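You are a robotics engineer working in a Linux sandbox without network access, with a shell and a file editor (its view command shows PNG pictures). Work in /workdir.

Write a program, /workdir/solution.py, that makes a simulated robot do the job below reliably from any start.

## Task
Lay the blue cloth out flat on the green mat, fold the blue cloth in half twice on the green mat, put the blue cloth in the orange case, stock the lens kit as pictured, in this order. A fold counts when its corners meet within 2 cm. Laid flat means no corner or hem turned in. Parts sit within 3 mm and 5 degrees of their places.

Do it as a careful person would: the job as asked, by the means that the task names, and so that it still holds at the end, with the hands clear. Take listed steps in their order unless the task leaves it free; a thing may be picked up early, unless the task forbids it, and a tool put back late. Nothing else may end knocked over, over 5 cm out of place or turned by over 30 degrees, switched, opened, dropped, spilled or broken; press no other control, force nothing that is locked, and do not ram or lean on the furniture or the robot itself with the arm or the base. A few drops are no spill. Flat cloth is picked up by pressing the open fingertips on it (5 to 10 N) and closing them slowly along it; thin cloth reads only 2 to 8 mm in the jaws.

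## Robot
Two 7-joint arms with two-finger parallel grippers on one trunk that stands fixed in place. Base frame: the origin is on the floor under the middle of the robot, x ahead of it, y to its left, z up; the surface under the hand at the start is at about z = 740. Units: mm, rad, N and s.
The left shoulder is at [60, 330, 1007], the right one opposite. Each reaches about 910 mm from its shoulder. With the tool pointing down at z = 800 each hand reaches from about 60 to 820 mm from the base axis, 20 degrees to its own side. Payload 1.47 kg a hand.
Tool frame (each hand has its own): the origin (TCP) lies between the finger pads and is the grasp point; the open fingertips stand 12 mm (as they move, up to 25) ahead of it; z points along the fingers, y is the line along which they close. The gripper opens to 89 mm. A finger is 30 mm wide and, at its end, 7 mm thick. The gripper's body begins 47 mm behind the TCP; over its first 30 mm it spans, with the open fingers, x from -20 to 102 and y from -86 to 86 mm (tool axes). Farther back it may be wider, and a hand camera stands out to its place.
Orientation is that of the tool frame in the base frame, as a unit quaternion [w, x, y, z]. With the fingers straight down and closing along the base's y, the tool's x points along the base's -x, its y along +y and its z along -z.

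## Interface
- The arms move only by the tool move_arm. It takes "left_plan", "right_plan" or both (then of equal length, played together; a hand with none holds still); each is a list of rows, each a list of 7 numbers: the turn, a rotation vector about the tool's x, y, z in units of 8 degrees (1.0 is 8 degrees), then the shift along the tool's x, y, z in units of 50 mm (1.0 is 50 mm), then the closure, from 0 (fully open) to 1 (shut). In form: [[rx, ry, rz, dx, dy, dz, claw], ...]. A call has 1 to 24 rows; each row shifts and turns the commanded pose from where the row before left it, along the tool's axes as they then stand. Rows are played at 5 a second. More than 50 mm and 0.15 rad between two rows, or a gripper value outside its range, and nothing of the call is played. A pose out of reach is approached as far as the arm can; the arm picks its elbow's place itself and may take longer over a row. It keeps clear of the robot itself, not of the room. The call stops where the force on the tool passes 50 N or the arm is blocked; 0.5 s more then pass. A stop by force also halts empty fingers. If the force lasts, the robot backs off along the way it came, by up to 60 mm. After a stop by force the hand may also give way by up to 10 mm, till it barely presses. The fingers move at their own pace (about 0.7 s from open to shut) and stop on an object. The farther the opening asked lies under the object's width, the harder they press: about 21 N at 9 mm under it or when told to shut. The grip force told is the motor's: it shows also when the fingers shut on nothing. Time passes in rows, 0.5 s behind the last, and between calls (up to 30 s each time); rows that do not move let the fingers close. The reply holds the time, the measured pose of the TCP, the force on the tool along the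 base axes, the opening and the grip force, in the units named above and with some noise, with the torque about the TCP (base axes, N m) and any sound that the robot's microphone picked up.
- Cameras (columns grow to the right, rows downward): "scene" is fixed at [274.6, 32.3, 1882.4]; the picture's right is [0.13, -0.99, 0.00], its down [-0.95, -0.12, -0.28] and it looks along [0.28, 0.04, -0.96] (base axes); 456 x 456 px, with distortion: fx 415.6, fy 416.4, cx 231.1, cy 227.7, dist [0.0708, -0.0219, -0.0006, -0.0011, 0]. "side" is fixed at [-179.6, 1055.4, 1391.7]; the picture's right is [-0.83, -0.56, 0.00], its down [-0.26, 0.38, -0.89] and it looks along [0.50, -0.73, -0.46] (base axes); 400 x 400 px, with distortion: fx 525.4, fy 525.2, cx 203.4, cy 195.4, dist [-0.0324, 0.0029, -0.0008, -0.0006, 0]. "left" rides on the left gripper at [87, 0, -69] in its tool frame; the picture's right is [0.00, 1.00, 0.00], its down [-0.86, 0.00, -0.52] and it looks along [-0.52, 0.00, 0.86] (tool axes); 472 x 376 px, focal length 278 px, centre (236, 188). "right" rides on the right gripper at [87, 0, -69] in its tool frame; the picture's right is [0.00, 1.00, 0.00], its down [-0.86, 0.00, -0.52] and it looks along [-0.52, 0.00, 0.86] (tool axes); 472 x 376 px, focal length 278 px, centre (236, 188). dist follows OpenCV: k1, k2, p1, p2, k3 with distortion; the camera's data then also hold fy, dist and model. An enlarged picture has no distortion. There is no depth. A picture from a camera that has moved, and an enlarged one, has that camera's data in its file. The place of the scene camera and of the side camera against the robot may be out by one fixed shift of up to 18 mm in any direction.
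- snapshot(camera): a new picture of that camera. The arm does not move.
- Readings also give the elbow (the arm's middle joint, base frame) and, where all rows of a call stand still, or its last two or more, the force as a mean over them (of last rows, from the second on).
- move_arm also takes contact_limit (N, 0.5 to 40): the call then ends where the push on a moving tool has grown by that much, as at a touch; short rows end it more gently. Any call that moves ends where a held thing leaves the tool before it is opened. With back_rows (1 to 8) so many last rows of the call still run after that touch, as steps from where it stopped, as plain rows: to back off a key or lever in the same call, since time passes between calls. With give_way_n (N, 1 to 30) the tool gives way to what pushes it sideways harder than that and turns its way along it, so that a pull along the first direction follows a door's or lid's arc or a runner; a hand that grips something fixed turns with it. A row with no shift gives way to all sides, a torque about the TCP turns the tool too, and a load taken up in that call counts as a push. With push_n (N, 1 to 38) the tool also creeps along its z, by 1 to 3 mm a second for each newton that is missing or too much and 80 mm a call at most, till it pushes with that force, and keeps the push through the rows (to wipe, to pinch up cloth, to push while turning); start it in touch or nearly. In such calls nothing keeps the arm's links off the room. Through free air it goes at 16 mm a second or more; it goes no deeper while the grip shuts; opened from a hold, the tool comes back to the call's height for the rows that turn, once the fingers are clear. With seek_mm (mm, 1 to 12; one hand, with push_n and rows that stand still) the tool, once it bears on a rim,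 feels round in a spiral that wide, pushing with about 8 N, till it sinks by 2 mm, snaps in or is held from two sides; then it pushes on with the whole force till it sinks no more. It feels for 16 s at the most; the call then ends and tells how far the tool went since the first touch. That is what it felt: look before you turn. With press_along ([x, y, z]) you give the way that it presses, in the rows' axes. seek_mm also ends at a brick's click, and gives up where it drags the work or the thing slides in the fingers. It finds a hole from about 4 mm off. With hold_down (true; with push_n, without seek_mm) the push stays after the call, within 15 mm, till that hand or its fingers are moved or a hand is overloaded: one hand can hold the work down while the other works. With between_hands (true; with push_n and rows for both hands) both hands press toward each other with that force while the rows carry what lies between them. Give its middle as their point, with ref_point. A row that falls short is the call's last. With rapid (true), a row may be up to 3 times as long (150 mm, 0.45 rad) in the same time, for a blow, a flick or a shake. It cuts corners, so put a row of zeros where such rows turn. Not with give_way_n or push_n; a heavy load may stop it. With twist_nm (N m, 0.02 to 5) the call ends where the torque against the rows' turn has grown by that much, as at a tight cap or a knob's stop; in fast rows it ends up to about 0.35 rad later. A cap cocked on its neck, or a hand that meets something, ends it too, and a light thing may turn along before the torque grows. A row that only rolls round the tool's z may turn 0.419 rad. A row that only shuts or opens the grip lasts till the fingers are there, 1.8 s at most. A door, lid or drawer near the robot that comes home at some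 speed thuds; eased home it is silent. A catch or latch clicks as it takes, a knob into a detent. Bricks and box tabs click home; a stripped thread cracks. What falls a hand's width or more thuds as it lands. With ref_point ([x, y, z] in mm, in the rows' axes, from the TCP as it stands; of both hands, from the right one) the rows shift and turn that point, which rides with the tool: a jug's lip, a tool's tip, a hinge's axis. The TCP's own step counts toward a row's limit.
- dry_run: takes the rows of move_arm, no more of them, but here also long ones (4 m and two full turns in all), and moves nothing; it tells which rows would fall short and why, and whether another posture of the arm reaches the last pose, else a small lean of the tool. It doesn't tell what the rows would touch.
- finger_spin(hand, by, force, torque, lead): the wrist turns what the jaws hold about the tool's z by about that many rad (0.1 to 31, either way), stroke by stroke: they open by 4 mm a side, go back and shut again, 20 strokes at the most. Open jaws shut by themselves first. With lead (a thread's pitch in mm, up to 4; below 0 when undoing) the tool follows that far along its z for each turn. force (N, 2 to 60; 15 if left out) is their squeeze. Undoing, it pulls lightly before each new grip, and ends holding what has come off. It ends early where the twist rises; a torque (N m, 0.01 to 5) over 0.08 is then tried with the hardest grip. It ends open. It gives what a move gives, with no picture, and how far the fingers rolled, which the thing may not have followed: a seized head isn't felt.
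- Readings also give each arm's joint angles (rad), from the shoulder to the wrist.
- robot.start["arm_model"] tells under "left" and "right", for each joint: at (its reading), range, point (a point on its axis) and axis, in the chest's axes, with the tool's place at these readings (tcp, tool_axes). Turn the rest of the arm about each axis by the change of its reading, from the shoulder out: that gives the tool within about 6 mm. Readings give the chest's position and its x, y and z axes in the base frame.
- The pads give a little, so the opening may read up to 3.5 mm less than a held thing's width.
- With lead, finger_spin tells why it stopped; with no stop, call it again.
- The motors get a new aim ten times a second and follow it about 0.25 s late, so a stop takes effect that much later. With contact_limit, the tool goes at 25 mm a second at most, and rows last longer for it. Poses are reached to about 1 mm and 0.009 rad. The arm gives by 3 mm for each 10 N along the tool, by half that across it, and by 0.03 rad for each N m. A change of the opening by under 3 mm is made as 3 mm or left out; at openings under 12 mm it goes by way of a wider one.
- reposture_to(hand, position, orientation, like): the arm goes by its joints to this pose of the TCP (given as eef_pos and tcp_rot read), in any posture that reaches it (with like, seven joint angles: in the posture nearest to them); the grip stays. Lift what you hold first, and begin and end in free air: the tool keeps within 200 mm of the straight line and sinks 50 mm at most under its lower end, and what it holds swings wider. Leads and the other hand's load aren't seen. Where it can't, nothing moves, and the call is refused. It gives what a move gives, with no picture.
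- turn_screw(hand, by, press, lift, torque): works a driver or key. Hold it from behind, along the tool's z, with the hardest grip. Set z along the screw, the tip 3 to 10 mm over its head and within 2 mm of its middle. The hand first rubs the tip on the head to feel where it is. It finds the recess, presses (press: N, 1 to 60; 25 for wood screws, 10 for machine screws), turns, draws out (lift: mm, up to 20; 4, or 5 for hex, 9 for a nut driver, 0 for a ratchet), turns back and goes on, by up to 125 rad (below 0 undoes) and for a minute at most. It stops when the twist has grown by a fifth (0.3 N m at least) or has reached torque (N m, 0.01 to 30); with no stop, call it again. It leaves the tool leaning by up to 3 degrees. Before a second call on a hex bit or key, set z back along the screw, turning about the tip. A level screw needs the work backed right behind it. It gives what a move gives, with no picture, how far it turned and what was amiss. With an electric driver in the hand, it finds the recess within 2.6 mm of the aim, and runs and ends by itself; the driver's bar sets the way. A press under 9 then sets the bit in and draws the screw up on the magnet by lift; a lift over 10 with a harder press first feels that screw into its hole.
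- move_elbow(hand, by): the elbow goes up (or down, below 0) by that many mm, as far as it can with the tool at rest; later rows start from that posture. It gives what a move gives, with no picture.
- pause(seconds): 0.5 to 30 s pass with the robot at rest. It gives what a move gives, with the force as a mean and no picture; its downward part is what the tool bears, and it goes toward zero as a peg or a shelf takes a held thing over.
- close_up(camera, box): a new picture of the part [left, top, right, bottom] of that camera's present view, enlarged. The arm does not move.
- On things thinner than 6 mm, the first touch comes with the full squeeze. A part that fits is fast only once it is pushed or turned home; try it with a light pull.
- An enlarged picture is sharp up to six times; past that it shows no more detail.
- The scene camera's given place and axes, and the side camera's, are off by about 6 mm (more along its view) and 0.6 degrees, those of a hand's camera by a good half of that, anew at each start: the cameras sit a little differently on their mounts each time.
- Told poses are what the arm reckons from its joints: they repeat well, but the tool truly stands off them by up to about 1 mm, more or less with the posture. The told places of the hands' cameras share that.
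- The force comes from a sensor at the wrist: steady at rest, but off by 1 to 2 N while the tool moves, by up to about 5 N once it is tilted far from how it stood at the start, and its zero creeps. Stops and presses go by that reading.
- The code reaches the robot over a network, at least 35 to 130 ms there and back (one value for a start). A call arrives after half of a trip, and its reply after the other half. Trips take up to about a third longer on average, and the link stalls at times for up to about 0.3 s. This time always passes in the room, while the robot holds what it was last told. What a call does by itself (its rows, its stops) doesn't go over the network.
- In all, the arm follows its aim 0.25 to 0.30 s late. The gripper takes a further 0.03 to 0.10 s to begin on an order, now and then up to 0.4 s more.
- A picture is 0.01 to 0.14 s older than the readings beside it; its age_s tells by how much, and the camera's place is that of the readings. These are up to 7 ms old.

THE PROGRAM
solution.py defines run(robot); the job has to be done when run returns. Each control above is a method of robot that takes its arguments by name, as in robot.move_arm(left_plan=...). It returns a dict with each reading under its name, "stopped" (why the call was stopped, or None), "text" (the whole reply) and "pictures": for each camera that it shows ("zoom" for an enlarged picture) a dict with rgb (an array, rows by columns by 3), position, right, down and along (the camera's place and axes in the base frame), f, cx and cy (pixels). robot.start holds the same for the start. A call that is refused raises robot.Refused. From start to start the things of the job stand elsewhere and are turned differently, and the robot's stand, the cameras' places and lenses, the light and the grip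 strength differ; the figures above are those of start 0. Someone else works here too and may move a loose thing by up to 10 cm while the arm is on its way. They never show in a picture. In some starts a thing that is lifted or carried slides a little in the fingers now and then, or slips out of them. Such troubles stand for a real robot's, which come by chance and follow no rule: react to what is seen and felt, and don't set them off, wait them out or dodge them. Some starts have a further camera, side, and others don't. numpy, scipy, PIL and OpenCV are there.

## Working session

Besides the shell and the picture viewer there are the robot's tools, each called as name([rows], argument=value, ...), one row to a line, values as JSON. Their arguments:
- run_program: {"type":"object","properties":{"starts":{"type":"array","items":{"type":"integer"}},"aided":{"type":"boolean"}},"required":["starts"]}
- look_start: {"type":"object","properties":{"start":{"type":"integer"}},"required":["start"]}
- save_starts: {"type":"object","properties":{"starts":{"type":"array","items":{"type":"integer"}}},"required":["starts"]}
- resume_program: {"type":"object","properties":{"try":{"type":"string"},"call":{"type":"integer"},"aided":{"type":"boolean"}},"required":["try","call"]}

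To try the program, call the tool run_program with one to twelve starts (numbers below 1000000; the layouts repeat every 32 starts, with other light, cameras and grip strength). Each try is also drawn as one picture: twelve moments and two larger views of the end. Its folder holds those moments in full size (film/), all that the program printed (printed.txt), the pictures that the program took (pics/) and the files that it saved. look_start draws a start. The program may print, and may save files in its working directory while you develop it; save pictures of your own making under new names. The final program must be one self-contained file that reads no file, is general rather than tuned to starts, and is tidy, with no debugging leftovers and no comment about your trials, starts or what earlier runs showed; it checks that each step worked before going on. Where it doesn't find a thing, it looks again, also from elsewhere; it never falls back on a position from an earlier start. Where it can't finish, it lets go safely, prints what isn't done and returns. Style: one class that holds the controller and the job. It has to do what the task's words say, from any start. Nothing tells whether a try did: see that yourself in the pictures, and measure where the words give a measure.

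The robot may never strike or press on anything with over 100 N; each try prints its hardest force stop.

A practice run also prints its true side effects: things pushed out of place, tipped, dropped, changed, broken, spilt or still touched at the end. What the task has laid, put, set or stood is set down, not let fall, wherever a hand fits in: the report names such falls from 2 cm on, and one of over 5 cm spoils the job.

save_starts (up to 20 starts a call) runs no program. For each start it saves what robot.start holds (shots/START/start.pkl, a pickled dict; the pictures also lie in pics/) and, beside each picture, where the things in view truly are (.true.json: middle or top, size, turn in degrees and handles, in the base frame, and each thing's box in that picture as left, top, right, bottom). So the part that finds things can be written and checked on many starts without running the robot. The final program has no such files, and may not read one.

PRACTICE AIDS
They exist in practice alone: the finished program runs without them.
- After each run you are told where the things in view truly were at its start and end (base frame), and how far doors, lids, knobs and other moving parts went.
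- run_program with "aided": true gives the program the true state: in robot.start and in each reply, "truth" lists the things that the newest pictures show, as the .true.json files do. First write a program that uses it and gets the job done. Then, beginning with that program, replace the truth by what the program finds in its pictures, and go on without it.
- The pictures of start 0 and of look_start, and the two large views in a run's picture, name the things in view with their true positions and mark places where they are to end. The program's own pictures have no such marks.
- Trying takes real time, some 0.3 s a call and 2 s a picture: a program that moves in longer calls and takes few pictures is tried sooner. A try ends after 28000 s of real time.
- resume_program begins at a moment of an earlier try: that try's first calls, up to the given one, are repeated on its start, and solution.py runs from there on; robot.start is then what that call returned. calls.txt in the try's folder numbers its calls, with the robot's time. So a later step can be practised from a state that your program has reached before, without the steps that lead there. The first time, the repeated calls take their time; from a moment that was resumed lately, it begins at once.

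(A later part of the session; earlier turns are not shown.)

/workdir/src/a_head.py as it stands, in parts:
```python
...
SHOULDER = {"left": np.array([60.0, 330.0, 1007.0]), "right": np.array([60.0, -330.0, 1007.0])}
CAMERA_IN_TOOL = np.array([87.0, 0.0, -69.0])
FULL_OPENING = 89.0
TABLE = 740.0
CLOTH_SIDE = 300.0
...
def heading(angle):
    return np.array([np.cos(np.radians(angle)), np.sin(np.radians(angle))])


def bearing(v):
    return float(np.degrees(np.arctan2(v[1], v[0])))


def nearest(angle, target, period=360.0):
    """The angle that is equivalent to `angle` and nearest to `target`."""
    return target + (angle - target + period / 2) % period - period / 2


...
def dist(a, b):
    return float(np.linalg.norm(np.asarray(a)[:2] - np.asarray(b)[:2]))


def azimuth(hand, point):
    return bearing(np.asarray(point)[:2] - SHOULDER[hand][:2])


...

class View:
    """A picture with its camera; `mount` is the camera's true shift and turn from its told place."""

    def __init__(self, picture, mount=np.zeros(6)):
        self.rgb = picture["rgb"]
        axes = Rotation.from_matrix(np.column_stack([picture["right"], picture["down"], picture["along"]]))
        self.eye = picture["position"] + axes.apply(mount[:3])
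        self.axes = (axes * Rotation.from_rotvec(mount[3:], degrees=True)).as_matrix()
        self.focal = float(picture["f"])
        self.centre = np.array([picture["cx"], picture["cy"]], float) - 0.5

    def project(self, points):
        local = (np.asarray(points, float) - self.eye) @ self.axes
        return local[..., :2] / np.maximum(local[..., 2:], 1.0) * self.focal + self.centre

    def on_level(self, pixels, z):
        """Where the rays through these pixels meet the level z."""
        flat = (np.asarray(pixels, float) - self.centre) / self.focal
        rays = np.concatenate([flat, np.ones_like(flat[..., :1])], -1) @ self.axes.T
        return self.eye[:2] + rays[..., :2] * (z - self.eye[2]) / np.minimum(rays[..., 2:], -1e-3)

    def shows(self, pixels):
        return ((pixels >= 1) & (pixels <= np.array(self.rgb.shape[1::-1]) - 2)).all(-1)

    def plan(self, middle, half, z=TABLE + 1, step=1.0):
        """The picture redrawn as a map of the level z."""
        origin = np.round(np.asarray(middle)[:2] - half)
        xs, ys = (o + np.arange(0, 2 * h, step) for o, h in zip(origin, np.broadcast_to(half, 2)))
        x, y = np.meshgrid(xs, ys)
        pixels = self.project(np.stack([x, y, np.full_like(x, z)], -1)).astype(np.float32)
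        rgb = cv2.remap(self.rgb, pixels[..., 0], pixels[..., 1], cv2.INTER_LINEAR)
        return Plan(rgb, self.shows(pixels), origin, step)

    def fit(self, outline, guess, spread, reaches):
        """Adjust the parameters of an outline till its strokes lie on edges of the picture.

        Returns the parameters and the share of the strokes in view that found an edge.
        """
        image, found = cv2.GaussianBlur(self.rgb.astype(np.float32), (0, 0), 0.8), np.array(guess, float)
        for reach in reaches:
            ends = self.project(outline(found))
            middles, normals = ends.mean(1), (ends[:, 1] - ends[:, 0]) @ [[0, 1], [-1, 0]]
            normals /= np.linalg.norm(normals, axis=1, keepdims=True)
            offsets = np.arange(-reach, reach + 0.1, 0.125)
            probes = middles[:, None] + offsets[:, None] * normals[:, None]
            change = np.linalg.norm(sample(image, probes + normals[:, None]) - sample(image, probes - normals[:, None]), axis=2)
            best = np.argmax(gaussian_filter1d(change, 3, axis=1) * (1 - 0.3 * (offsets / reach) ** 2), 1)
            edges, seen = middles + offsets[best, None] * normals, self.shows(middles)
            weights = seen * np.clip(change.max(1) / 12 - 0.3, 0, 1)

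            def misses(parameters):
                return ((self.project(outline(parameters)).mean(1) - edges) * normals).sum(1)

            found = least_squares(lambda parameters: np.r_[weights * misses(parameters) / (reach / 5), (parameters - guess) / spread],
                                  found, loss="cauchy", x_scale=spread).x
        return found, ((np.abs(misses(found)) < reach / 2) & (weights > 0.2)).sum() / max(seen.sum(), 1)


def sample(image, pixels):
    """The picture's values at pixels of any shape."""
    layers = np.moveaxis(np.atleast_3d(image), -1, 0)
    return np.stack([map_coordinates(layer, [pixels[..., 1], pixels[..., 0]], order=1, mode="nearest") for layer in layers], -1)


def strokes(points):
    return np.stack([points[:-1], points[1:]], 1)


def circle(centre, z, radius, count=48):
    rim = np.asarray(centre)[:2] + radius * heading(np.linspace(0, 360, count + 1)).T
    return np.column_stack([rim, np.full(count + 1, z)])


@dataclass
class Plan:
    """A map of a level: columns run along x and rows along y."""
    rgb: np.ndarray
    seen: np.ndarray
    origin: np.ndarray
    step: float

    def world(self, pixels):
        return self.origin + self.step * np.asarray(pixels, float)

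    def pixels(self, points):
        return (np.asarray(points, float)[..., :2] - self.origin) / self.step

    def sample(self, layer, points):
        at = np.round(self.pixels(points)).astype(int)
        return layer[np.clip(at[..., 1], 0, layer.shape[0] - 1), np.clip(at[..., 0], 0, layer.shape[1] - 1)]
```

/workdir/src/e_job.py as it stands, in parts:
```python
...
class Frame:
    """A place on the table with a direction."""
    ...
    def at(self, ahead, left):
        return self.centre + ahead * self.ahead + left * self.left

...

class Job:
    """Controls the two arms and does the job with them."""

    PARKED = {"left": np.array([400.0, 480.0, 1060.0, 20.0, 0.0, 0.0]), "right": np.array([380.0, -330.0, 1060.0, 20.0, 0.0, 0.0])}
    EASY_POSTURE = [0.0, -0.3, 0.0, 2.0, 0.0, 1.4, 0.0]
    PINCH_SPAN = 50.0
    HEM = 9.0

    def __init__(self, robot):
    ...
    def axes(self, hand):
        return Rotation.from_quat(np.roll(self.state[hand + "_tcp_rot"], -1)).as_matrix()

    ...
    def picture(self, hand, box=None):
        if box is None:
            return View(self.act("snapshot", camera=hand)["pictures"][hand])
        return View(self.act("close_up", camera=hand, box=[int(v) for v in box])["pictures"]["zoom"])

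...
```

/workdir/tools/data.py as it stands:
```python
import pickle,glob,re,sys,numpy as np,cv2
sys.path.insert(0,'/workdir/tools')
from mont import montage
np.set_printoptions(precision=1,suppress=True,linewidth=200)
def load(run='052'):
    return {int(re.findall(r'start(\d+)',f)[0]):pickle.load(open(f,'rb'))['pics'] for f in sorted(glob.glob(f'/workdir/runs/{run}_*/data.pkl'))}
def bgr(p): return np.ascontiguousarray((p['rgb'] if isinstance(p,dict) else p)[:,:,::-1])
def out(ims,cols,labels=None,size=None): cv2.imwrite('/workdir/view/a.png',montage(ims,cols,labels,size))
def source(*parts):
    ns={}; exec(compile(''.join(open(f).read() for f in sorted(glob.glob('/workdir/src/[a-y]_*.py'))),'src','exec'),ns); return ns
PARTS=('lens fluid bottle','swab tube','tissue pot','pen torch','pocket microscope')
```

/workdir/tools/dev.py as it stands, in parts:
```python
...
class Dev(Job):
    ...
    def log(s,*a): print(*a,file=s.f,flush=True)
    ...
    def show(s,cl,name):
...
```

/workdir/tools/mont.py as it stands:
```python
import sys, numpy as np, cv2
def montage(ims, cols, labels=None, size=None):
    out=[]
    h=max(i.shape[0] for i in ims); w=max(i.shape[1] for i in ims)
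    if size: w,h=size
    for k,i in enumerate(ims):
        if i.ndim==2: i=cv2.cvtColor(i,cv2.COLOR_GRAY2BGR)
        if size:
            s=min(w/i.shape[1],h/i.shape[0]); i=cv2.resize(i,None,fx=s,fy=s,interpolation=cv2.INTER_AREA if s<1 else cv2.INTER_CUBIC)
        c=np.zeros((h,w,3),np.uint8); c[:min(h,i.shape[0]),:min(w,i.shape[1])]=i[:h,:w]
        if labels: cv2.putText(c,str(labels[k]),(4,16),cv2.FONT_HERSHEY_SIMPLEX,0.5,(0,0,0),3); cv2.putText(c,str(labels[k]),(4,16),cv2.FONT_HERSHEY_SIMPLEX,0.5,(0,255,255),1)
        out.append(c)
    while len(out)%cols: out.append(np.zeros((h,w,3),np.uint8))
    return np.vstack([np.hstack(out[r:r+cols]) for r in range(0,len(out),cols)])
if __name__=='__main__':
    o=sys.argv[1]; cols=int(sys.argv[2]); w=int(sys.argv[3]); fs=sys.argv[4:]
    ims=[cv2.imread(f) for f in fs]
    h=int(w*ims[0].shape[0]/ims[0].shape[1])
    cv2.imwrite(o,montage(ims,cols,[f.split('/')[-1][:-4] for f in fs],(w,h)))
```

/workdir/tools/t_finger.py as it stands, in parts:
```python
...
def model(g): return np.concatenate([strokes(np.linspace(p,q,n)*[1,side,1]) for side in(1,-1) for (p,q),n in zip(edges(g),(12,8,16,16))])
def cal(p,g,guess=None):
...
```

View /workdir/view/a.png

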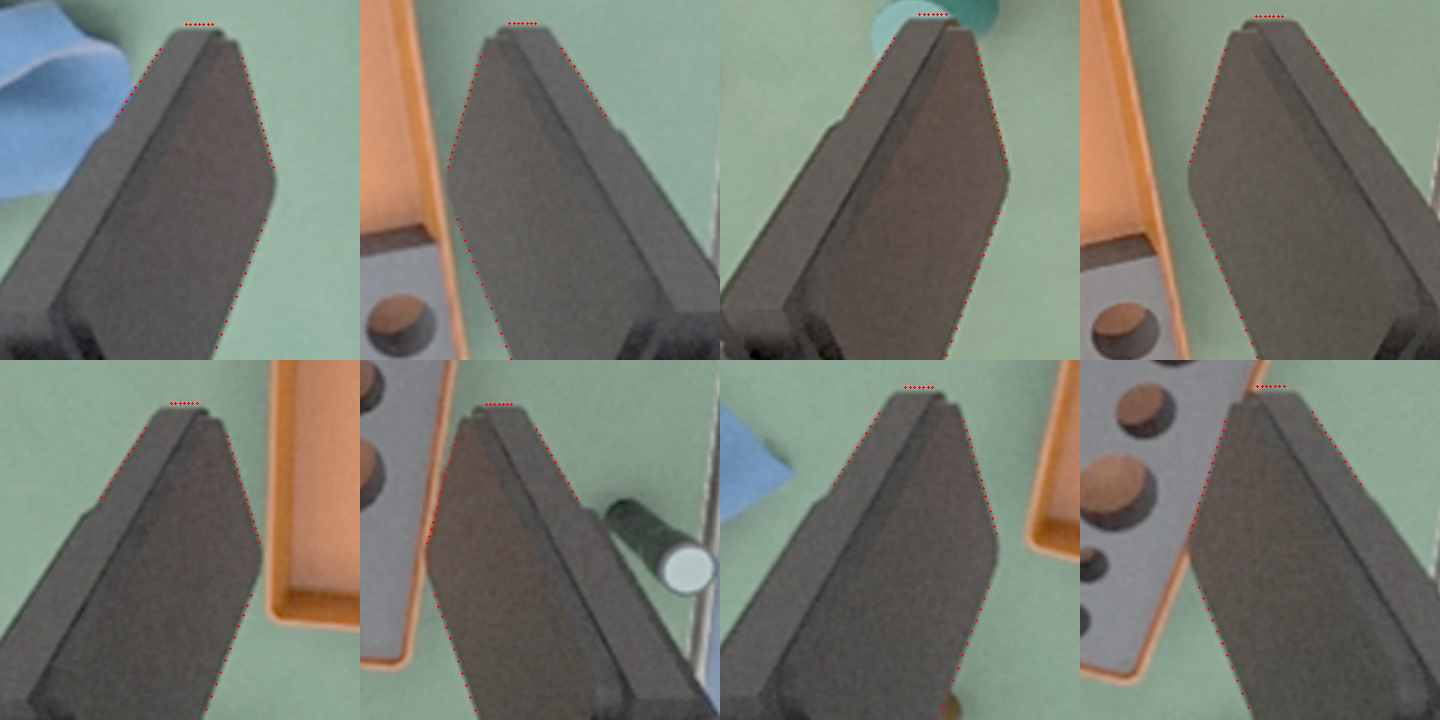

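```bash
cd /workdir; cat > tools/t_bundle.py <<'E'
import sys; sys.path.insert(0,'tools')
from t_finger import *
from scipy.sparse import lil_matrix
np.set_printoptions(precision=2)
g0=np.array([52,52,11.3,11,-14,-14,15.]); 
holes0=np.array([[97,-75,11],[97,-44,9.5],[97,-7,20],[97,34,13.5],[97,73,16.5]],float)
tops0=np.array([[9.5,76],[13.5,82],[19.5,46],[9.5,64],[10,48]],float)
G=np.r_[g0,holes0.ravel(),26,tops0.ravel(),0]
sG=np.r_[[2]*6,.3,[3]*15,3,np.tile([1,.4],5),1]
starts=list(D); X={}
for s in starts:
    c=D[s]['case']['truth']['lens kit case']; X[s]=np.r_[cal(D[s]['leaflet'],g0)[0],0,0,0,np.zeros(10)]
sX=np.r_[3.5,3.5,3.5,.35,.35,.35,.3,.3,.3,[.5]*10]
def items(s,G,x):
    d=D[s]; T=d['leaflet']['truth']; c=T['lens kit case']; C=Frame(c['centre'][:2]+x[6:8],c['yaw']+x[8]); R=[]
    L=(model(G[:7])-CAMERA_IN_TOOL)@CA
    for n in('leaflet','foam','swab tube','pen torch'):
        v0=View(d[n]); R.append((n,'finger',v0.eye+L@v0.axes.T,2.5))
    H=G[7:22].reshape(5,3); O=np.concatenate([strokes(circle(C.at(a,b),740+G[22],r,24)) for a,b,r in H])
    R+=[('foam_zoom','hole',O,4),('foam','hole',O,3),('case','hole',O,2.5)]
    for k,n in enumerate(PARTS):
        r,z=G[23+2*k:25+2*k]; O=strokes(circle(T[n]['centre'][:2]+x[9+2*k:11+2*k],740+z,r,32)); R+=[(n+'_zoom','top',O,6)]
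        if k!=2: R+=[('right_high_zoom','toph',O[::2],2.5)]
    m=T['green mat']; xf=m['top'][0]-310+G[33]; y0=m['top'][1]-480
    R.append(('right_high_zoom','mat',strokes(np.linspace([xf,y0+20,740],[xf,y0+500,740],30)),2.5))
    return R
def collect(s,k):
    R=[]
    for n,kind,O,reach in items(s,G,X[s]):
        v=View(D[s][n],X[s][:6]); im=cv2.GaussianBlur(v.rgb.astype(np.float32),(0,0),.8); reach*=k
        ends=v.project(O); mid=ends.mean(1); nr=(ends[:,1]-ends[:,0])@[[0,1],[-1,0]]; nr/=np.linalg.norm(nr,axis=1,keepdims=True)
        off=np.arange(-reach,reach+.1,.125); pr=mid[:,None]+off[:,None]*nr[:,None]
        ch=np.linalg.norm(sample(im,pr+nr[:,None])-sample(im,pr-nr[:,None]),axis=2); b=np.argmax(gaussian_filter1d(ch,3,axis=1)*(1-.3*(off/reach)**2),1)
        R.append((mid+off[b,None]*nr,nr,v.shows(mid)*np.clip(ch.max(1)/12-.3,0,1)/(reach/k/4)))
    return R
def res(s,G,x,E): return [((View(D[s][n],x[:6]).project(O).mean(1)-e)*nr).sum(1)*w for (n,kind,O,_),(e,nr,w) in zip(items(s,G,x),E)]
G0=G.copy(); nG=len(G); nX=len(sX)
for k in (3,2,1.5,1,1,1):
    E={s:collect(s,k) for s in starts}
    for it in range(2):
        A=np.zeros((nG+nX*len(starts),)*2); b=np.zeros(len(A))
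        A[np.arange(nG),np.arange(nG)]+=1/sG**2; b[:nG]-=(G-G0)/sG**2
        for i,s in enumerate(starts):
            q=np.r_[G,X[s]]; f=lambda q:np.concatenate(res(s,q[:nG],q[nG:],E[s])); r=f(q)
            J=np.stack([(f(q+1e-3*e)-r)/1e-3 for e in np.eye(len(q))],1); w=.25/(1+(r/k)**2)
            ix=np.r_[np.arange(nG),nG+i*nX+np.arange(nX)]; A[np.ix_(ix,ix)]+=J.T@(J*w[:,None]); b[ix]-=J.T@(r*w)
            A[ix[nG:],ix[nG:]]+=1/sX**2; b[ix[nG:]]-=X[s]/sX**2
        dq=np.linalg.solve(A,b); G=G+dq[:nG]
        for i,s in enumerate(starts): X[s]=X[s]+dq[nG+i*nX:nG+(i+1)*nX]
print('finger',G[:7]); print('holes',G[7:22].reshape(5,3).tolist().__repr__()[:0],G[7:22].reshape(5,3),G[22]); print('tops',G[23:33].reshape(5,2).T,'mat',G[33])
for s in starts:
    print(s,X[s][:6],'case',X[s][6:9],'parts rms %.2f'%X[s][9:].std(),'| fingers only',cal(D[s]['leaflet'],G[:7])[0]-X[s][:6])
pickle.dump((G,X),open('tools/bundle.pkl','wb'))
E
time python3 tools/t_bundle.py
```

```text
finger [ 51.85  51.9   10.3   10.44 -14.17 -14.12  15.31]
holes  [[ 98.1  -77.1   11.42]
 [ 98.14 -46.17   9.9 ]
 [ 98.17  -8.2   20.01]
 [ 98.2   33.61  13.98]
 [ 98.22  72.55  17.  ]] 24.508565424223587
tops [[ 9.06 13.54 19.45  9.34 10.12]
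 [75.68 81.49 45.74 63.64 48.26]] mat -6.062097863438026
33 [ 0.49  3.58  0.52  0.33 -0.25  0.22] case [0.12 0.16 0.01] parts rms 0.31 | fingers only [-0.26 -0.04  0.04 -0.02  0.11 -0.06]
35 [ 4.59  3.1  -3.26 -0.33 -0.07 -0.05] case [-0.43  0.03 -0.14] parts rms 0.22 | fingers only [ 0.14  0.18 -0.01  0.11 -0.04  0.07]
37 [ 3.91  1.4  -4.59  0.18 -0.14 -0.29] case [-0.42 -0.38 -0.34] parts rms 0.19 | fingers only [ 0.67 -0.22  0.16 -0.11 -0.26  0.09]
39 [ 1.01 -1.27  1.31  0.03 -0.08 -0.36] case [-0.09 -0.56  0.24] parts rms 0.24 | fingers only [ 0.43  0.22 -0.06  0.12 -0.15  0.09]
40 [-2.63  3.97  2.52 -0.25  0.   -0.02] case [-0.    0.2   0.32] parts rms 0.59 | fingers only [ 0.33  0.21 -0.07  0.19 -0.15 -0.04]
42 [ 2.72  1.14 -4.03  0.01 -0.05 -0.29] case [-0.24 -0.47  0.13] parts rms 0.23 | fingers only [ 0.23 -0.12  0.09 -0.05 -0.08  0.06]
48 [-1.55  3.15  4.26  0.04 -0.14  0.03] case [-0.27 -0.42 -0.17] parts rms 0.23 | fingers only [-0.3  -0.23  0.1  -0.14  0.14 -0.02]
49 [-0.84 -0.41  1.59  0.36 -0.35  0.07] case [ 0.07 -0.22  0.37] parts rms 0.26 | fingers only [-0.56  0.41 -0.04  0.25  0.26 -0.04]
52 [ 1.43 -1.1   7.12  0.39 -0.1  -0.04] case [ 0.11  0.39 -0.34] parts rms 0.25 | fingers only [ 0.14 -0.19  0.09 -0.14 -0.04  0.06]
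53 [ 1.11 -2.01  1.4   0.19 -0.23 -0.04] case [-0.1  -0.27 -0.24] parts rms 0.26 | fingers only [-0.43 -0.06 -0.   -0.05  0.2  -0.07]
60 [ 2.98  0.76 -2.48  0.09 -0.11 -0.04] case [ 0.13 -0.4   0.01] parts rms 0.29 | fingers only [ 0.07 -0.25  0.12 -0.14 -0.02 -0.  ]
63 [ 2.88 -0.12 -0.48 -0.26 -0.19  0.13] case [ 0.24 -0.31  0.04] parts rms 0.31 | fingers only [ 0.29  0.48 -0.17  0.27 -0.11  0.03]
real	0m38.487s
user	0m51.865s
sys	0m0.343s
```

```bash
cd /workdir; cat > tools/t_col.py <<'E'
import sys; sys.path.insert(0,'tools')
from data import *
S=source(); globals().update(S); D=load(); G,X=pickle.load(open('tools/bundle.pkl','rb'))
def matcol(rgb):
    p=rgb.reshape(-1,3).astype(float); r,g,b=p.T; m=(g>r*1.12)&(g>b*1.03)&(g>40); return np.median(p[m],0)
R={}
body={0:(16,[4,10,46],76,9),1:(12.5,[4,10,60],82,13),2:(19,[4,8],46,19),3:(8.5,[6,20,35],64,8),4:(10,[6,20,35],48,9)}
mats=[]
for s,d in D.items():
    for vn in ['right_high_zoom','case','left_high']+[n+'_zoom' for n in PARTS]:
        p=d[vn]; v=View(p,X[s][:6] if vn!='left_high' else np.zeros(6)); ref=matcol(d['right_high' if vn!='left_high' else vn]['rgb']); im=v.rgb.astype(np.float32); T=d['leaflet']['truth']
        if vn=='left_high': mats.append((ref/ref[1]).round(2).tolist()+[int(ref[1])]); continue
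        if vn=='case': mats.append((ref/ref[1]).round(2).tolist()+[int(ref[1])])
        def add(k,P):
            px=v.project(P); px=px[v.shows(px)]
            if len(px): R.setdefault(k,[]).append(np.log((sample(im,px)+4)/(ref+4)))
        for k,n in enumerate(PARTS):
            if vn.endswith('_zoom') and vn!='right_high_zoom' and vn!=n+'_zoom': continue
            c=np.array(T[n]['centre'][:2]); r,zs,h,rt=body[k]
            add(n[:8]+' top',circle(c,740+h,rt*.5,6))
            to=v.eye[:2]-c
            if np.linalg.norm(to)/(v.eye[2]-740)>.3:
                add(n[:8]+' body',np.array([[*(c+r*heading(bearing(to)+a)),740+z] for z in zs[:2] for a in(-30,0,30)]))
        if vn in('case','right_high_zoom'):
            c=T['lens kit case']; C=Frame(np.array(c['centre'][:2]),c['yaw'])
            add('orange',np.array([[*C.at(a,b),744] for a in(-115,-40,40) for b in(-75,0,75)]))
            add('foam',np.array([[*C.at(a,b),764] for a in(72,125) for b in(-75,0,75)]))
            add('hole',np.array([[*C.at(98,b),764] for b in(-77,-46,-8,33,72)]))
            c=T['blue cloth']; add('cloth',circle(c['centre'],760,20,8))
print(mats[:12])
for k,v in R.items():
    v=np.concatenate(v); f=np.c_[v[:,0]-v[:,1],v[:,2]-v[:,1],v.mean(1)]
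    print('%-14s'%k,*[np.percentile(f[:,i],[3,25,50,75,97]).round(2).tolist() for i in range(3)])
E
python3 tools/t_col.py
```

```text
[[0.71, 1.0, 0.82, 112], [0.73, 1.0, 0.8, 127], [0.75, 1.0, 0.78, 130], [0.71, 1.0, 0.82, 141], [0.77, 1.0, 0.74, 129], [0.77, 1.0, 0.76, 140], [0.74, 1.0, 0.76, 117], [0.7, 1.0, 0.8, 107], [0.78, 1.0, 0.74, 120], [0.75, 1.0, 0.76, 113], [0.78, 1.0, 0.78, 113], [0.76, 1.0, 0.79, 155]]
lens flu top   [0.28, 0.31, 0.32, 0.32, 0.34] [0.18, 0.19, 0.2, 0.2, 0.21] [0.4, 0.54, 0.66, 0.72, 0.8]
lens flu body  [0.13, 0.24, 0.36, 0.45, 0.67] [-0.49, -0.26, -0.17, -0.11, -0.02] [-1.52, -1.19, -0.93, -0.78, -0.59]
swab tub top   [0.26, 0.31, 0.32, 0.33, 0.34] [0.18, 0.19, 0.19, 0.2, 0.25] [-1.04, 0.51, 0.6, 0.68, 0.81]
tissue p top   [-0.64, -0.5, -0.46, -0.35, 0.33] [0.21, 0.22, 0.23, 0.24, 0.24] [-1.08, -0.16, -0.07, 0.04, 0.21]
pen torc top   [0.26, 0.32, 0.33, 0.33, 0.35] [0.06, 0.08, 0.09, 0.1, 0.2] [-1.12, 0.52, 0.59, 0.68, 0.78]
pocket m top   [0.13, 0.14, 0.15, 0.17, 0.31] [0.2, 0.23, 0.24, 0.24, 0.25] [-1.03, 0.4, 0.48, 0.57, 0.72]
orange         [0.92, 0.95, 0.97, 0.99, 1.02] [-0.48, -0.39, -0.34, -0.29, -0.23] [-0.28, -0.16, -0.08, 0.0, 0.14]
foam           [0.27, 0.28, 0.29, 0.3, 0.32] [0.25, 0.26, 0.27, 0.27, 0.28] [-0.35, -0.23, -0.16, -0.12, -0.03]
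hole           [0.72, 0.77, 0.81, 0.85, 0.94] [-0.24, -0.12, -0.04, -0.02, 0.04] [-1.23, -0.9, -0.71, -0.54, -0.3]
swab tub body  [0.32, 0.4, 0.43, 0.46, 0.49] [-1.27, -0.91, -0.79, -0.61, -0.38] [-0.97, -0.72, -0.58, -0.45, -0.3]
tissue p body  [-0.86, -0.59, -0.4, -0.24, 0.33] [0.03, 0.08, 0.11, 0.15, 0.2] [-1.28, -0.99, -0.86, -0.71, -0.48]
pen torc body  [0.34, 0.8, 0.92, 1.07, 1.32] [-0.2, -0.1, -0.06, -0.02, 0.19] [-1.43, -1.15, -0.98, -0.89, -0.65]
pocket m body  [-0.08, 0.03, 0.09, 0.13, 0.29] [-0.13, -0.01, 0.04, 0.07, 0.18] [-1.84, -1.43, -1.21, -1.08, -0.95]
cloth          [-0.21, -0.2, -0.19, -0.17, -0.11] [0.59, 0.62, 0.63, 0.64, 0.67] [-0.63, -0.11, -0.06, -0.05, 0.12]
```

```bash
cd /workdir; python3 - <<'E'
s=open('src/a_head.py').read()
a=s.index('class View:'); b=s.index('    def project(self')
s=s[:a]+'''class View:
    """A picture with its camera.

    `mount` is the camera's true shift and turn from its told place, in its own axes, and `green`
    is the colour in which it sees the mat.
    """

    def __init__(self, picture, mount=np.zeros(6), green=np.full(3, 128.0)):
        self.rgb, self.green = picture["rgb"], green
        axes = Rotation.from_matrix(np.column_stack([picture["right"], picture["down"], picture["along"]]))
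        self.eye = picture["position"] + axes.apply(mount[:3])
        self.axes = (axes * Rotation.from_rotvec(mount[3:], degrees=True)).as_matrix()
        self.focal = float(picture["f"])
        self.centre = np.array([picture["cx"], picture["cy"]], float) - 0.5

'''+s[b:]
s=s.replace("return Plan(rgb, self.shows(pixels), origin, step)","return Plan(rgb, self.shows(pixels), origin, step, self.green)")
s=s.replace('''    step: float

    def world''','''    step: float
    green: np.ndarray

    def match(self, *colours):
        """How well each pixel has one of these colours, from 0 to 1."""
        r, g, b = np.moveaxis(np.log((cv2.GaussianBlur(self.rgb.astype(np.float32), (0, 0), 0.7) + 4) / (self.green + 4)), -1, 0)
        tones = np.stack([r - g, b - g, (r + g + b) / 3], -1)
        miss = np.min([np.linalg.norm((tones - tone) / leeway, axis=-1) for tone, leeway in colours], 0)
        return (np.clip(3.2 - 2 * miss, 0, 1) * self.seen).astype(np.float32)

    def mean_round(self, layer, outer, inner=-1.0):
        """The mean of a layer over a disc or a ring round each pixel."""
        span = np.arange(-int(outer / self.step), int(outer / self.step) + 1) * self.step
        radius = np.hypot(*np.meshgrid(span, span))
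        kernel = ((radius <= outer) & (radius > inner)).astype(np.float32)
        return cv2.filter2D(layer, -1, kernel / kernel.sum())

    def patches(self, mask, least):
        """The connected patches of a mask that cover at least that area, largest first."""
        count, labels, stats, _ = cv2.connectedComponentsWithStats(mask.astype(np.uint8))
        return [labels == label for label in 1 + np.argsort(-stats[1:, 4]) if stats[label, 4] * self.step ** 2 >= least]

    def points(self, mask):
        return self.world(np.argwhere(mask)[:, ::-1])

    def inside(self, polygon):
        corners = np.round(self.pixels(polygon)).astype(np.int32)
        return cv2.fillPoly(np.zeros(self.seen.shape, np.uint8), [corners], 1) > 0

    def world''')
# Frame moves to the geometry section
e=open('src/e_job.py').read()
fa=e.index('@dataclass\nclass Frame'); fb=e.index('class Job:')
frame=e[fa:fb]; e=e[:fa]+e[fb:]
open('src/e_job.py','w').write(e)
frame=frame.replace('''        return self.centre + ahead * self.ahead + left * self.left''','''        return self.centre + np.multiply.outer(ahead, self.ahead) + np.multiply.outer(left, self.left)''')
s=s.replace('def azimuth(',frame+'def azimuth(')
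s=s.replace('''CAMERA_IN_TOOL = np.array([87.0, 0.0, -69.0])
''','''CAMERA_IN_TOOL = np.array([87.0, 0.0, -69.0])
CAMERA_AXES = Rotation.from_euler("ZX", [90, -31.2], degrees=True).as_matrix()
''')
open('src/a_head.py','w').write(s)
E
cat > src/c_kit.py <<'E'


# ---------------------------------------------------------------------------------- the kit

# Colours against that of the mat: the logarithms of red/green, blue/green and brightness, and their leeway.
GREEN = (0.0, 0.0, -0.1), (0.10, 0.10, 0.6)
BLUE = (-0.19, 0.62, -0.2), (0.2, 0.22, 0.8)
ORANGE = (0.97, -0.38, -0.2), (0.2, 0.28, 0.5)
GREY = (0.29, 0.26, -0.2), (0.1, 0.08, 0.35)
WHITE = (0.32, 0.20, 0.62), (0.08, 0.06, 0.33)
CREAM = (0.33, 0.09, 0.58), (0.08, 0.06, 0.33)
GLASS = (0.15, 0.24, 0.48), (0.08, 0.07, 0.33)
TEAL = (-0.48, 0.23, -0.07), (0.22, 0.10, 0.33)
DARK_TEAL = (-0.5, 0.13, -0.7), (0.28, 0.13, 0.6)
BROWN = (0.48, -0.2, -0.9), (0.25, 0.22, 0.5)
YELLOW = (0.43, -0.8, -0.4), (0.14, 0.38, 0.6)
RED = (1.0, -0.03, -0.9), (0.3, 0.17, 0.5)
BLACK = (0.15, 0.1, -1.4), (0.2, 0.2, 0.4)

CASE_HALF = (140.0, 100.0)
CASE_FLOOR = 4.0
FOAM_TOP = 24.5
COMPARTMENT = -38.5
HOLE_ROW = 98.2


@dataclass(frozen=True)
class Part:
    """A round part that stands upright, and its hole in the foam."""
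    name: str
    height: float
    radius: float
    top_radius: float
    grip_height: float
    top: tuple
    body: tuple
    hole: float
    hole_radius: float


PARTS = (Part("lens fluid bottle", 75.7, 16.0, 9.1, 42.0, WHITE, BROWN, 72.6, 17.0),
         Part("swab tube", 81.5, 13.5, 13.5, 72.0, WHITE, YELLOW, 33.6, 14.0),
         Part("tissue pot", 45.7, 19.5, 19.5, 41.0, TEAL, DARK_TEAL, -8.2, 20.0),
         Part("pen torch", 63.6, 9.5, 9.3, 55.0, CREAM, RED, -46.2, 9.9),
         Part("pocket microscope", 48.3, 12.5, 10.1, 42.0, GLASS, BLACK, -77.1, 11.4))


def find_mount(picture):
    """How a hand's camera truly sits, from the outline of the open fingers; None if that does not show."""
    edges = [((15.3, 51.9, 8), (15.3, 51.9, -4)), ((15.3, 47.2, 10.3), (15.3, 50.9, 10.3)),
             ((11, 44.35, 10.45), (-11, 44.35, 10.45)), ((-14.15, 44.35, 6), (-14.15, 44.35, -18))]
    fingers = np.concatenate([strokes(np.linspace(*edge, 14) * [1, side, 1]) for edge in edges for side in (1, -1)])
    fingers, view = (fingers - CAMERA_IN_TOOL) @ CAMERA_AXES, View(picture)

    def outline(mount):
        return view.eye + (fingers - mount[:3]) @ Rotation.from_rotvec(mount[3:], degrees=True).as_matrix() @ view.axes.T

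    shifts = grid([0, 0, 0], [13.5, 13.5, 12], [1.5, 1.5, 3])
    middles, normals = crossings(view.project(view.eye + (fingers[::3] - shifts[:, None, None]) @ view.axes.T))
    light = np.log(view.rgb.mean(2) + 8)
    contrast = np.minimum(np.abs(sample(light, middles + 3 * normals) - sample(light, middles - 3 * normals)), 0.7)
    guess = np.r_[shifts[np.argmax(contrast.mean((1, 2)))], 0, 0, 0]
    mount, share = view.fit(outline, guess, np.repeat([5, 0.2], 3), (6, 4, 2.5, 2))
    return mount if share > 0.7 else None


def find_green(picture):
    """The colour in which a picture shows the mat; None if it shows too little of it."""
    pixels = picture["rgb"].reshape(-1, 3).astype(float)
    r, g, b = pixels.T
    mat = (g > 1.12 * r) & (g > 1.05 * b) & (g > 40)
    return np.median(pixels[mat], 0) if mat.mean() > 0.08 else None


def find_part(view, part, middle, half, base=0.0):
    """Where a part stands in this view, on a level `base` above the table, and how sure that is."""
    step = 1.0 if np.max(half) < 200 else 1.5
    top = view.plan(middle, half, TABLE + base + part.height, step)
    foot = view.plan(middle, half, TABLE + base + 22, step)
    like_top = top.match(part.top)
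    filled = top.mean_round(like_top, 0.8 * part.top_radius)
    body = np.clip(foot.mean_round(foot.match(part.body), part.radius + 2) / 0.2, 0, 1)
    score = filled * (1 + 0.5 * body) - top.mean_round(like_top, part.top_radius + 4, part.top_radius + 1)
    score = cv2.GaussianBlur(score, (0, 0), 1.0)
    return top.points(score == score.max())[0], float(score.max())


def fit_part(view, part, point, base=0.0):
    """The exact place of a part from the rim of its top; None if no such rim shows there."""
    scale = view.focal / np.linalg.norm(view.eye - [*point, TABLE + base + part.height])
    point, share = view.fit(lambda centre: strokes(circle(centre, TABLE + base + part.height, part.top_radius)),
                            point, np.full(2, 3.0), np.maximum(np.array([1.8, 1.2, 0.8]) * scale, 1.5))
    return point if share > 0.45 else None


def find_case(view, middle, half):
    """The case's frame, with the foam at its front end, and how sure that is."""
    plan = view.plan(middle, np.add(half, 200), TABLE + FOAM_TOP, 2.0)
    orange, grey = plan.match(ORANGE), plan.match(GREY)
    inner = border(Frame(np.array([COMPARTMENT, 0]), 0).corners(90, 88), 9)
    outer = border(Frame(np.zeros(2), 0).corners(*np.add(CASE_HALF, 8)), 9)
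    foam = grid([HOLE_ROW, 0], [30, 88], [60, 11])
    frame, spans, steps = np.array([*middle, 0.0]), [*np.broadcast_to(half, 2), 180], np.array([12.0, 12.0, 6.0])
    for _ in range(3):
        frames = grid(frame, spans, steps)
        turns = np.exp(1j * np.radians(frames[:, 2:]))

        def mean(layer, spots):
            spots = frames[:, :1] + 1j * frames[:, 1:2] + turns * (spots @ [1, 1j])
            return plan.sample(cv2.GaussianBlur(layer, (0, 0), 2 + steps[0] / 6), np.stack([spots.real, spots.imag], -1)).mean(1)

        score = mean(orange, inner) + mean(grey - orange, foam) - mean(orange + grey / 2, outer)
        frame, spans, steps = frames[np.argmax(score)], 1.4 * steps, steps / 3
    return Frame(frame[:2], frame[2]), float(score.max())


def fit_case(view, case, empty):
    """The exact frame of the case from the rims of these parts' empty holes; None if they do not show."""
    first = empty[0].hole

    def outline(place):
        row = Frame(place[:2], place[2])
        return np.concatenate([strokes(circle(row.at(0, part.hole - first), TABLE + FOAM_TOP, part.hole_radius, 32)) for part in empty])

    guess = np.array([*case.at(HOLE_ROW, first), case.angle])
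    scale = view.focal / np.linalg.norm(view.eye - [*guess[:2], TABLE + FOAM_TOP])
    place, share = view.fit(outline, guess, np.array([4.0, 4.0, 1.5]), np.maximum(np.array([5, 3, 1.8, 1.2]) * scale, 1.5))
    return Frame(Frame(place[:2], place[2]).at(-HOLE_ROW, -first), place[2]) if share > 0.35 else None
E
python3 - <<'E'
s=open('/workdir/src/a_head.py').read()
s=s.replace('''            ends = self.project(outline(found))
            middles, normals = ends.mean(1), (ends[:, 1] - ends[:, 0]) @ [[0, 1], [-1, 0]]
            normals /= np.linalg.norm(normals, axis=1, keepdims=True)
''','''            middles, normals = crossings(self.project(outline(found)))
''')
s=s.replace('''def circle(centre''','''def crossings(ends):
    """The middles of strokes in a picture, and the directions across them."""
    normals = (ends[..., 1, :] - ends[..., 0, :]) @ [[0, 1], [-1, 0]]
    return ends.mean(-2), normals / np.linalg.norm(normals, axis=-1, keepdims=True)


def circle(centre''')
s=s.replace('''@dataclass
class Frame''','''def grid(middle, spans, steps):
    axes = [m + np.arange(-span, span + step / 2, step) for m, span, step in zip(middle, spans, steps)]
    return np.stack(np.meshgrid(*axes), -1).reshape(-1, len(axes))


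def border(polygon, count):
    """That many points along each side of a polygon."""
    return np.concatenate([np.linspace(a, b, count, endpoint=False) for a, b in zip(polygon, np.roll(polygon, -1, 0))])


@dataclass
class Frame''')
open('/workdir/src/a_head.py','w').write(s)
E
cat > tools/t_kit.py <<'E'
import sys,time; sys.path.insert(0,'tools')
from data import *
P_=PARTS
S=source(); globals().update(S); D=load(); print(CAMERA_AXES.round(2).tolist())
print(D[52]['foam']['along'],D[52]['foam_zoom']['along'])
for s,d in D.items():
    m=find_mount(d['leaflet']); g=find_green(d['leaflet']); T=d['leaflet']['truth']; V=lambda n:View(d[n],m,g); c=T['lens kit case']
    t=time.time(); L=[]
    for part in PARTS:
        tp=np.array(T[part.name]['centre'][:2])
        p,sc=find_part(V('right_high'),part,[560,-220],[260,440])
        q,s2=find_part(V(part.name),part,tp+[9,-7],130); f=fit_part(V(part.name+'_zoom'),part,q)
        L.append('%.1f/%d %.1f/%.1f/%s'%(sc,dist(p,tp),s2,dist(q,tp),'X' if f is None else '%.1f'%dist(f,tp)))
    C,sc=find_case(V('right_high'),[640,-260],[160,280]); e=lambda C:'%.1f,%.1f'%(dist(C.centre,c['centre']),nearest(C.angle-c['yaw'],0))
    C2,s2=find_case(V('foam'),C.centre,110); F=fit_case(V('foam'),C2,PARTS)
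    print(s,' | '.join(L),'case %.2f'%sc,e(C),'%.2f'%s2,e(C2),F and e(F),'%.0fs'%(time.time()-t))
E
python3 tools/t_kit.py
```

```text
[[0.0, -0.86, -0.52], [1.0, 0.0, 0.0], [-0.0, -0.52, 0.86]]
[-0.2  0.  -1. ] [-0.2  0.  -1. ]
33 1.4/1 1.1/3.2/1.2 | 1.1/1 1.1/2.8/0.2 | 1.4/2 1.5/1.0/1.2 | 1.1/1 1.4/0.0/0.5 | 0.9/1 1.5/0.0/0.4 case 1.44 5.0,-0.9 1.30 7.0,0.5 0.2,0.1 1s
35 1.4/2 1.4/2.2/0.8 | 1.4/3 1.5/1.0/0.7 | 1.4/2 1.5/0.0/0.3 | 0.9/1 1.4/1.0/0.2 | 1.1/2 1.5/1.0/0.6 case 1.81 2.4,-1.2 1.29 9.9,-0.5 None 1s
37 1.4/3 1.4/0.0/0.5 | 1.4/2 1.5/1.0/0.4 | 1.5/2 1.4/1.0/0.7 | 1.4/4 1.4/1.0/0.5 | 1.4/4 1.5/0.0/0.4 case 1.73 3.8,-0.9 1.31 0.2,-0.9 0.4,-0.5 1s
39 1.4/1 1.4/0.0/0.5 | 1.4/2 1.2/2.2/0.6 | 1.4/1 1.5/0.0/0.5 | 0.8/1 1.4/1.0/0.5 | 0.9/1 1.5/0.0/0.2 case 0.83 223.4,92.8 0.59 97.2,-3.9 None 1s
40 1.3/0 1.3/2.0/1.7 | 0.9/2 1.4/3.2/1.7 | 1.4/1 1.5/2.2/2.1 | 0.9/2 1.4/2.2/2.1 | 1.3/1 1.2/2.2/2.2 case 1.62 2.6,0.1 1.26 11.2,0.8 None 2s
42 1.3/0 1.4/1.0/0.8 | 0.8/183 1.5/1.4/0.6 | 0.8/3 1.5/0.0/0.5 | 1.4/1 1.4/1.0/0.0 | 1.4/0 1.5/0.0/0.1 case 1.75 2.9,0.1 1.31 0.5,-0.5 0.7,0.0 2s
48 1.3/3 1.4/0.0/0.6 | 0.9/2 1.0/2.2/0.6 | 1.4/1 1.5/0.0/0.2 | 1.3/0 1.4/1.0/0.8 | 1.3/1 1.5/0.0/0.3 case 1.71 2.4,0.5 1.26 9.6,0.5 None 2s
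49 1.4/6 1.5/1.0/0.9 | 1.4/5 1.5/2.0/1.2 | 1.1/11 1.5/1.0/0.9 | 0.8/2 1.4/1.0/0.6 | 1.1/4 1.5/1.0/1.0 case 1.74 4.7,-0.5 1.27 7.5,-1.2 1.6,0.5 2s
52 1.3/2 1.2/1.4/0.6 | 0.8/318 1.4/1.0/0.5 | 1.1/2 1.4/0.0/0.5 | 0.9/1 1.4/1.0/0.3 | 1.3/2 1.0/0.0/0.8 case 1.57 1.3,0.1 1.24 10.8,0.1 None 2s
53 1.4/1 1.4/0.0/1.1 | 0.9/2 1.5/1.0/0.7 | 1.5/4 1.4/1.0/1.0 | 1.3/1 1.4/1.4/0.9 | 0.8/1 1.5/1.4/1.1 case 1.35 9.1,-0.2 1.32 2.4,-0.9 0.8,-0.1 2s
60 1.3/1 1.4/1.4/0.2 | 1.4/1 1.5/1.0/0.5 | 1.4/0 1.4/1.0/0.5 | 0.8/322 1.4/1.0/0.4 | 0.9/1 1.4/0.0/0.7 case 0.97 3.9,-0.9 1.33 0.8,0.5 0.5,-0.0 2s
63 1.3/1 1.4/1.4/0.7 | 1.4/2 1.4/1.0/0.7 | 1.2/6 1.5/1.4/0.9 | 0.4/3 1.4/0.0/1.1 | 0.8/1 1.5/1.0/0.9 case 1.53 1.1,0.5 1.28 7.1,-0.2 None 2s
```

```bash
cd /workdir; python3 - <<'E'
s=open('src/c_kit.py').read()
a=s.index('def find_case'); b=s.index('def fit_case')
s=s[:a]+'''def find_case(view, middle, half):
    """The case's frame, with the foam at its front end, and how sure that is."""
    plan = view.plan(middle, np.add(half, 200), TABLE + FOAM_TOP, 1.5)
    orange, grey = plan.match(ORANGE), plan.match(GREY)
    holes = [np.concatenate([circle((HOLE_ROW, part.hole), 0, part.hole_radius + more, 5)[1:, :2] for part in PARTS]) for more in (-3, 3)]
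    signs = [(orange, border(Frame(np.array([COMPARTMENT, 0]), 0).corners(93, 90), 7)),
             (-orange - grey / 2, border(Frame(np.zeros(2), 0).corners(*np.add(CASE_HALF, 5)), 7)),
             (grey - orange, grid([HOLE_ROW, 0], [33, 88], [66, 22])), (-grey / 2, holes[0]), (grey / 2, holes[1])]
    frame, spans, steps = np.array([*middle, 0.0]), [*np.broadcast_to(half, 2), 180], np.array([12.0, 12.0, 6.0])
    for _ in range(3):
        frames = grid(frame, spans, steps)
        score = np.zeros(len(frames))
        for layer, spots in signs:
            spots = frames[:, :2] @ [[1], [1j]] + np.exp(1j * np.radians(frames[:, 2:])) * (spots @ [1, 1j])
            layers = cv2.GaussianBlur(np.dstack([layer, plan.seen.astype(np.float32)]), (0, 0), 0.7 + steps[0] / 4)
            total, seen = plan.sample(layers, np.stack([spots.real, spots.imag], -1)).mean(1).T
            score += total / np.maximum(seen, 0.4)
        frame, spans, steps = frames[np.argmax(score)], 4 * steps / 3, steps / 3
    return Frame(frame[:2], frame[2]), float(score.max())


'''+s[b:]
open('src/c_kit.py','w').write(s)
E
python3 tools/t_kit.py | sed 's/.*case//'
```

```text
[[0.0, -0.86, -0.52], [1.0, 0.0, 0.0], [-0.0, -0.52, 0.86]]
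[-0.2  0.  -1. ] [-0.2  0.  -1. ]
 2.24 2.7,-0.3 2.18 4.4,-1.7 0.2,0.1 2s
 2.33 1.3,-0.7 2.12 3.4,0.7 0.3,-0.4 2s
 2.22 3.8,-0.3 2.19 2.1,-1.0 0.4,-0.5 2s
 2.25 0.7,-0.7 2.06 4.1,1.3 0.5,0.1 2s
 1.97 1.7,0.0 2.15 6.0,-1.3 0.6,0.4 2s
 2.28 2.1,0.0 2.05 3.6,1.3 0.7,0.0 2s
 2.15 1.5,-0.3 2.14 2.4,-1.0 0.9,-0.2 2s
 2.36 4.3,0.0 1.82 31.6,0.7 None 2s
 2.02 2.3,-0.7 2.25 2.4,-1.3 0.5,-0.5 2s
 1.95 5.2,1.0 2.19 1.4,-1.0 0.8,-0.1 2s
 2.04 1.5,-0.3 2.07 5.4,-1.7 0.5,-0.0 2s
 1.93 1.4,1.0 2.21 4.4,-1.0 1.1,-0.1 2s
```

```bash
cd /workdir; sed -i 's/np.array(\[12.0, 12.0, 6.0\])/np.array([9.0, 9.0, 6.0])/; s/frames\[np.argmax(score)\], 4 \* steps \/ 3, steps \/ 3/frames[np.argmax(score)], 5 * steps \/ 3, steps \/ 3/' src/c_kit.py; python3 tools/t_kit.py | sed 's/.*case//' | tail -12 | tr '\n' ';'; echo; cat runs/0{16,17,18}_*/log.txt | grep -oE "w[0-9.]+ [a-zA-Z][a-z ].*" | sed -E 's/^w[0-9.]+ //; s/[0-9.]+/N/g' | sort | uniq -c | sort -rn | head; cat runs/018_*/printed.txt | sed -E 's/[-0-9.]+/N/g' | cut -c1-150 | sort | uniq -c | sort -rn | head -12
```

```text
 2.29 3.6,-0.3 2.22 4.0,-1.7 0.2,0.1 3s; 2.37 2.2,-0.7 2.17 2.2,0.7 0.3,-0.4 3s; 2.22 4.2,-0.3 2.23 2.0,-1.0 0.4,-0.5 3s; 2.30 1.0,0.7 2.12 6.1,2.0 0.5,0.1 3s; 2.02 2.8,0.0 2.22 5.1,-1.3 0.6,0.4 3s; 2.30 2.2,0.0 2.07 4.5,1.3 0.7,0.0 2s; 2.18 1.4,-0.3 2.21 3.6,-1.7 0.9,-0.2 2s; 2.39 5.0,0.7 2.07 6.1,2.0 1.6,0.5 3s; 2.05 2.2,-0.7 2.32 2.0,-1.3 0.5,-0.5 4s; 2.00 4.5,1.0 2.25 2.0,-1.0 0.8,-0.1 3s; 2.09 2.2,0.3 2.05 2.0,0.3 0.5,-0.0 3s; 1.99 1.4,0.3 2.25 4.1,-1.0 1.1,-0.1 3s;
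     85 stopped in row N (left hand): the force on the tool changed by as much as was asked; the commanded p
     53 stopped in row N (right hand): the force on the tool changed by as much as was asked; the commanded 
      4 stopped in row N (left hand): the force on the tool changed by as much as was asked; the commanded 
      1 stopped in row N (right hand): the held thing left the tool; the commanded pose is now the measured 
      1 stopped in row N (left hand): the held thing left the tool; the commanded pose is now the measured o
      2 [(N, N), (N, N), (N, N), (N, N), (N, N)] N
      2 [(N, N), (N, N), (N, N), (N, N), "Trouble('the left hand did not get to [ N  N N]')"] N
      1 [(N, N), (N, N), (N, N), (N, N), ('FN', N, [N, N], [N, N]), ('FN', N, [N, N, N, N, N, N], [N, N])] N
      1 [(N, N), (N, N), (N, N), (N, N), ('FN', N, [N, N], [N, N]), "Trouble('the right hand did not get to [N N N]')"] N
      1 [(N, N), (N, 'the right hand did not get to [N N N]'), (N, N), (N, N), (N, N), (N, N)] N
      1 [(N, N), (N, 'the right hand did not get to [N  N N]'), (N, N), (N, 'the right hand did not get to [N  N N]'), (N, N), (N, 'the right hand did not get
      1 [(N, N), (N, 'stopped in row N (right hand): the held thing left the tool;'), (N, N), (N, N), (N, N), (N, N)] N
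      1 [(N, N), (N, 'stopped in row N (left hand): the held thing left the tool; '), (N, N), (N, N), (N, N), (N, N)] N
```

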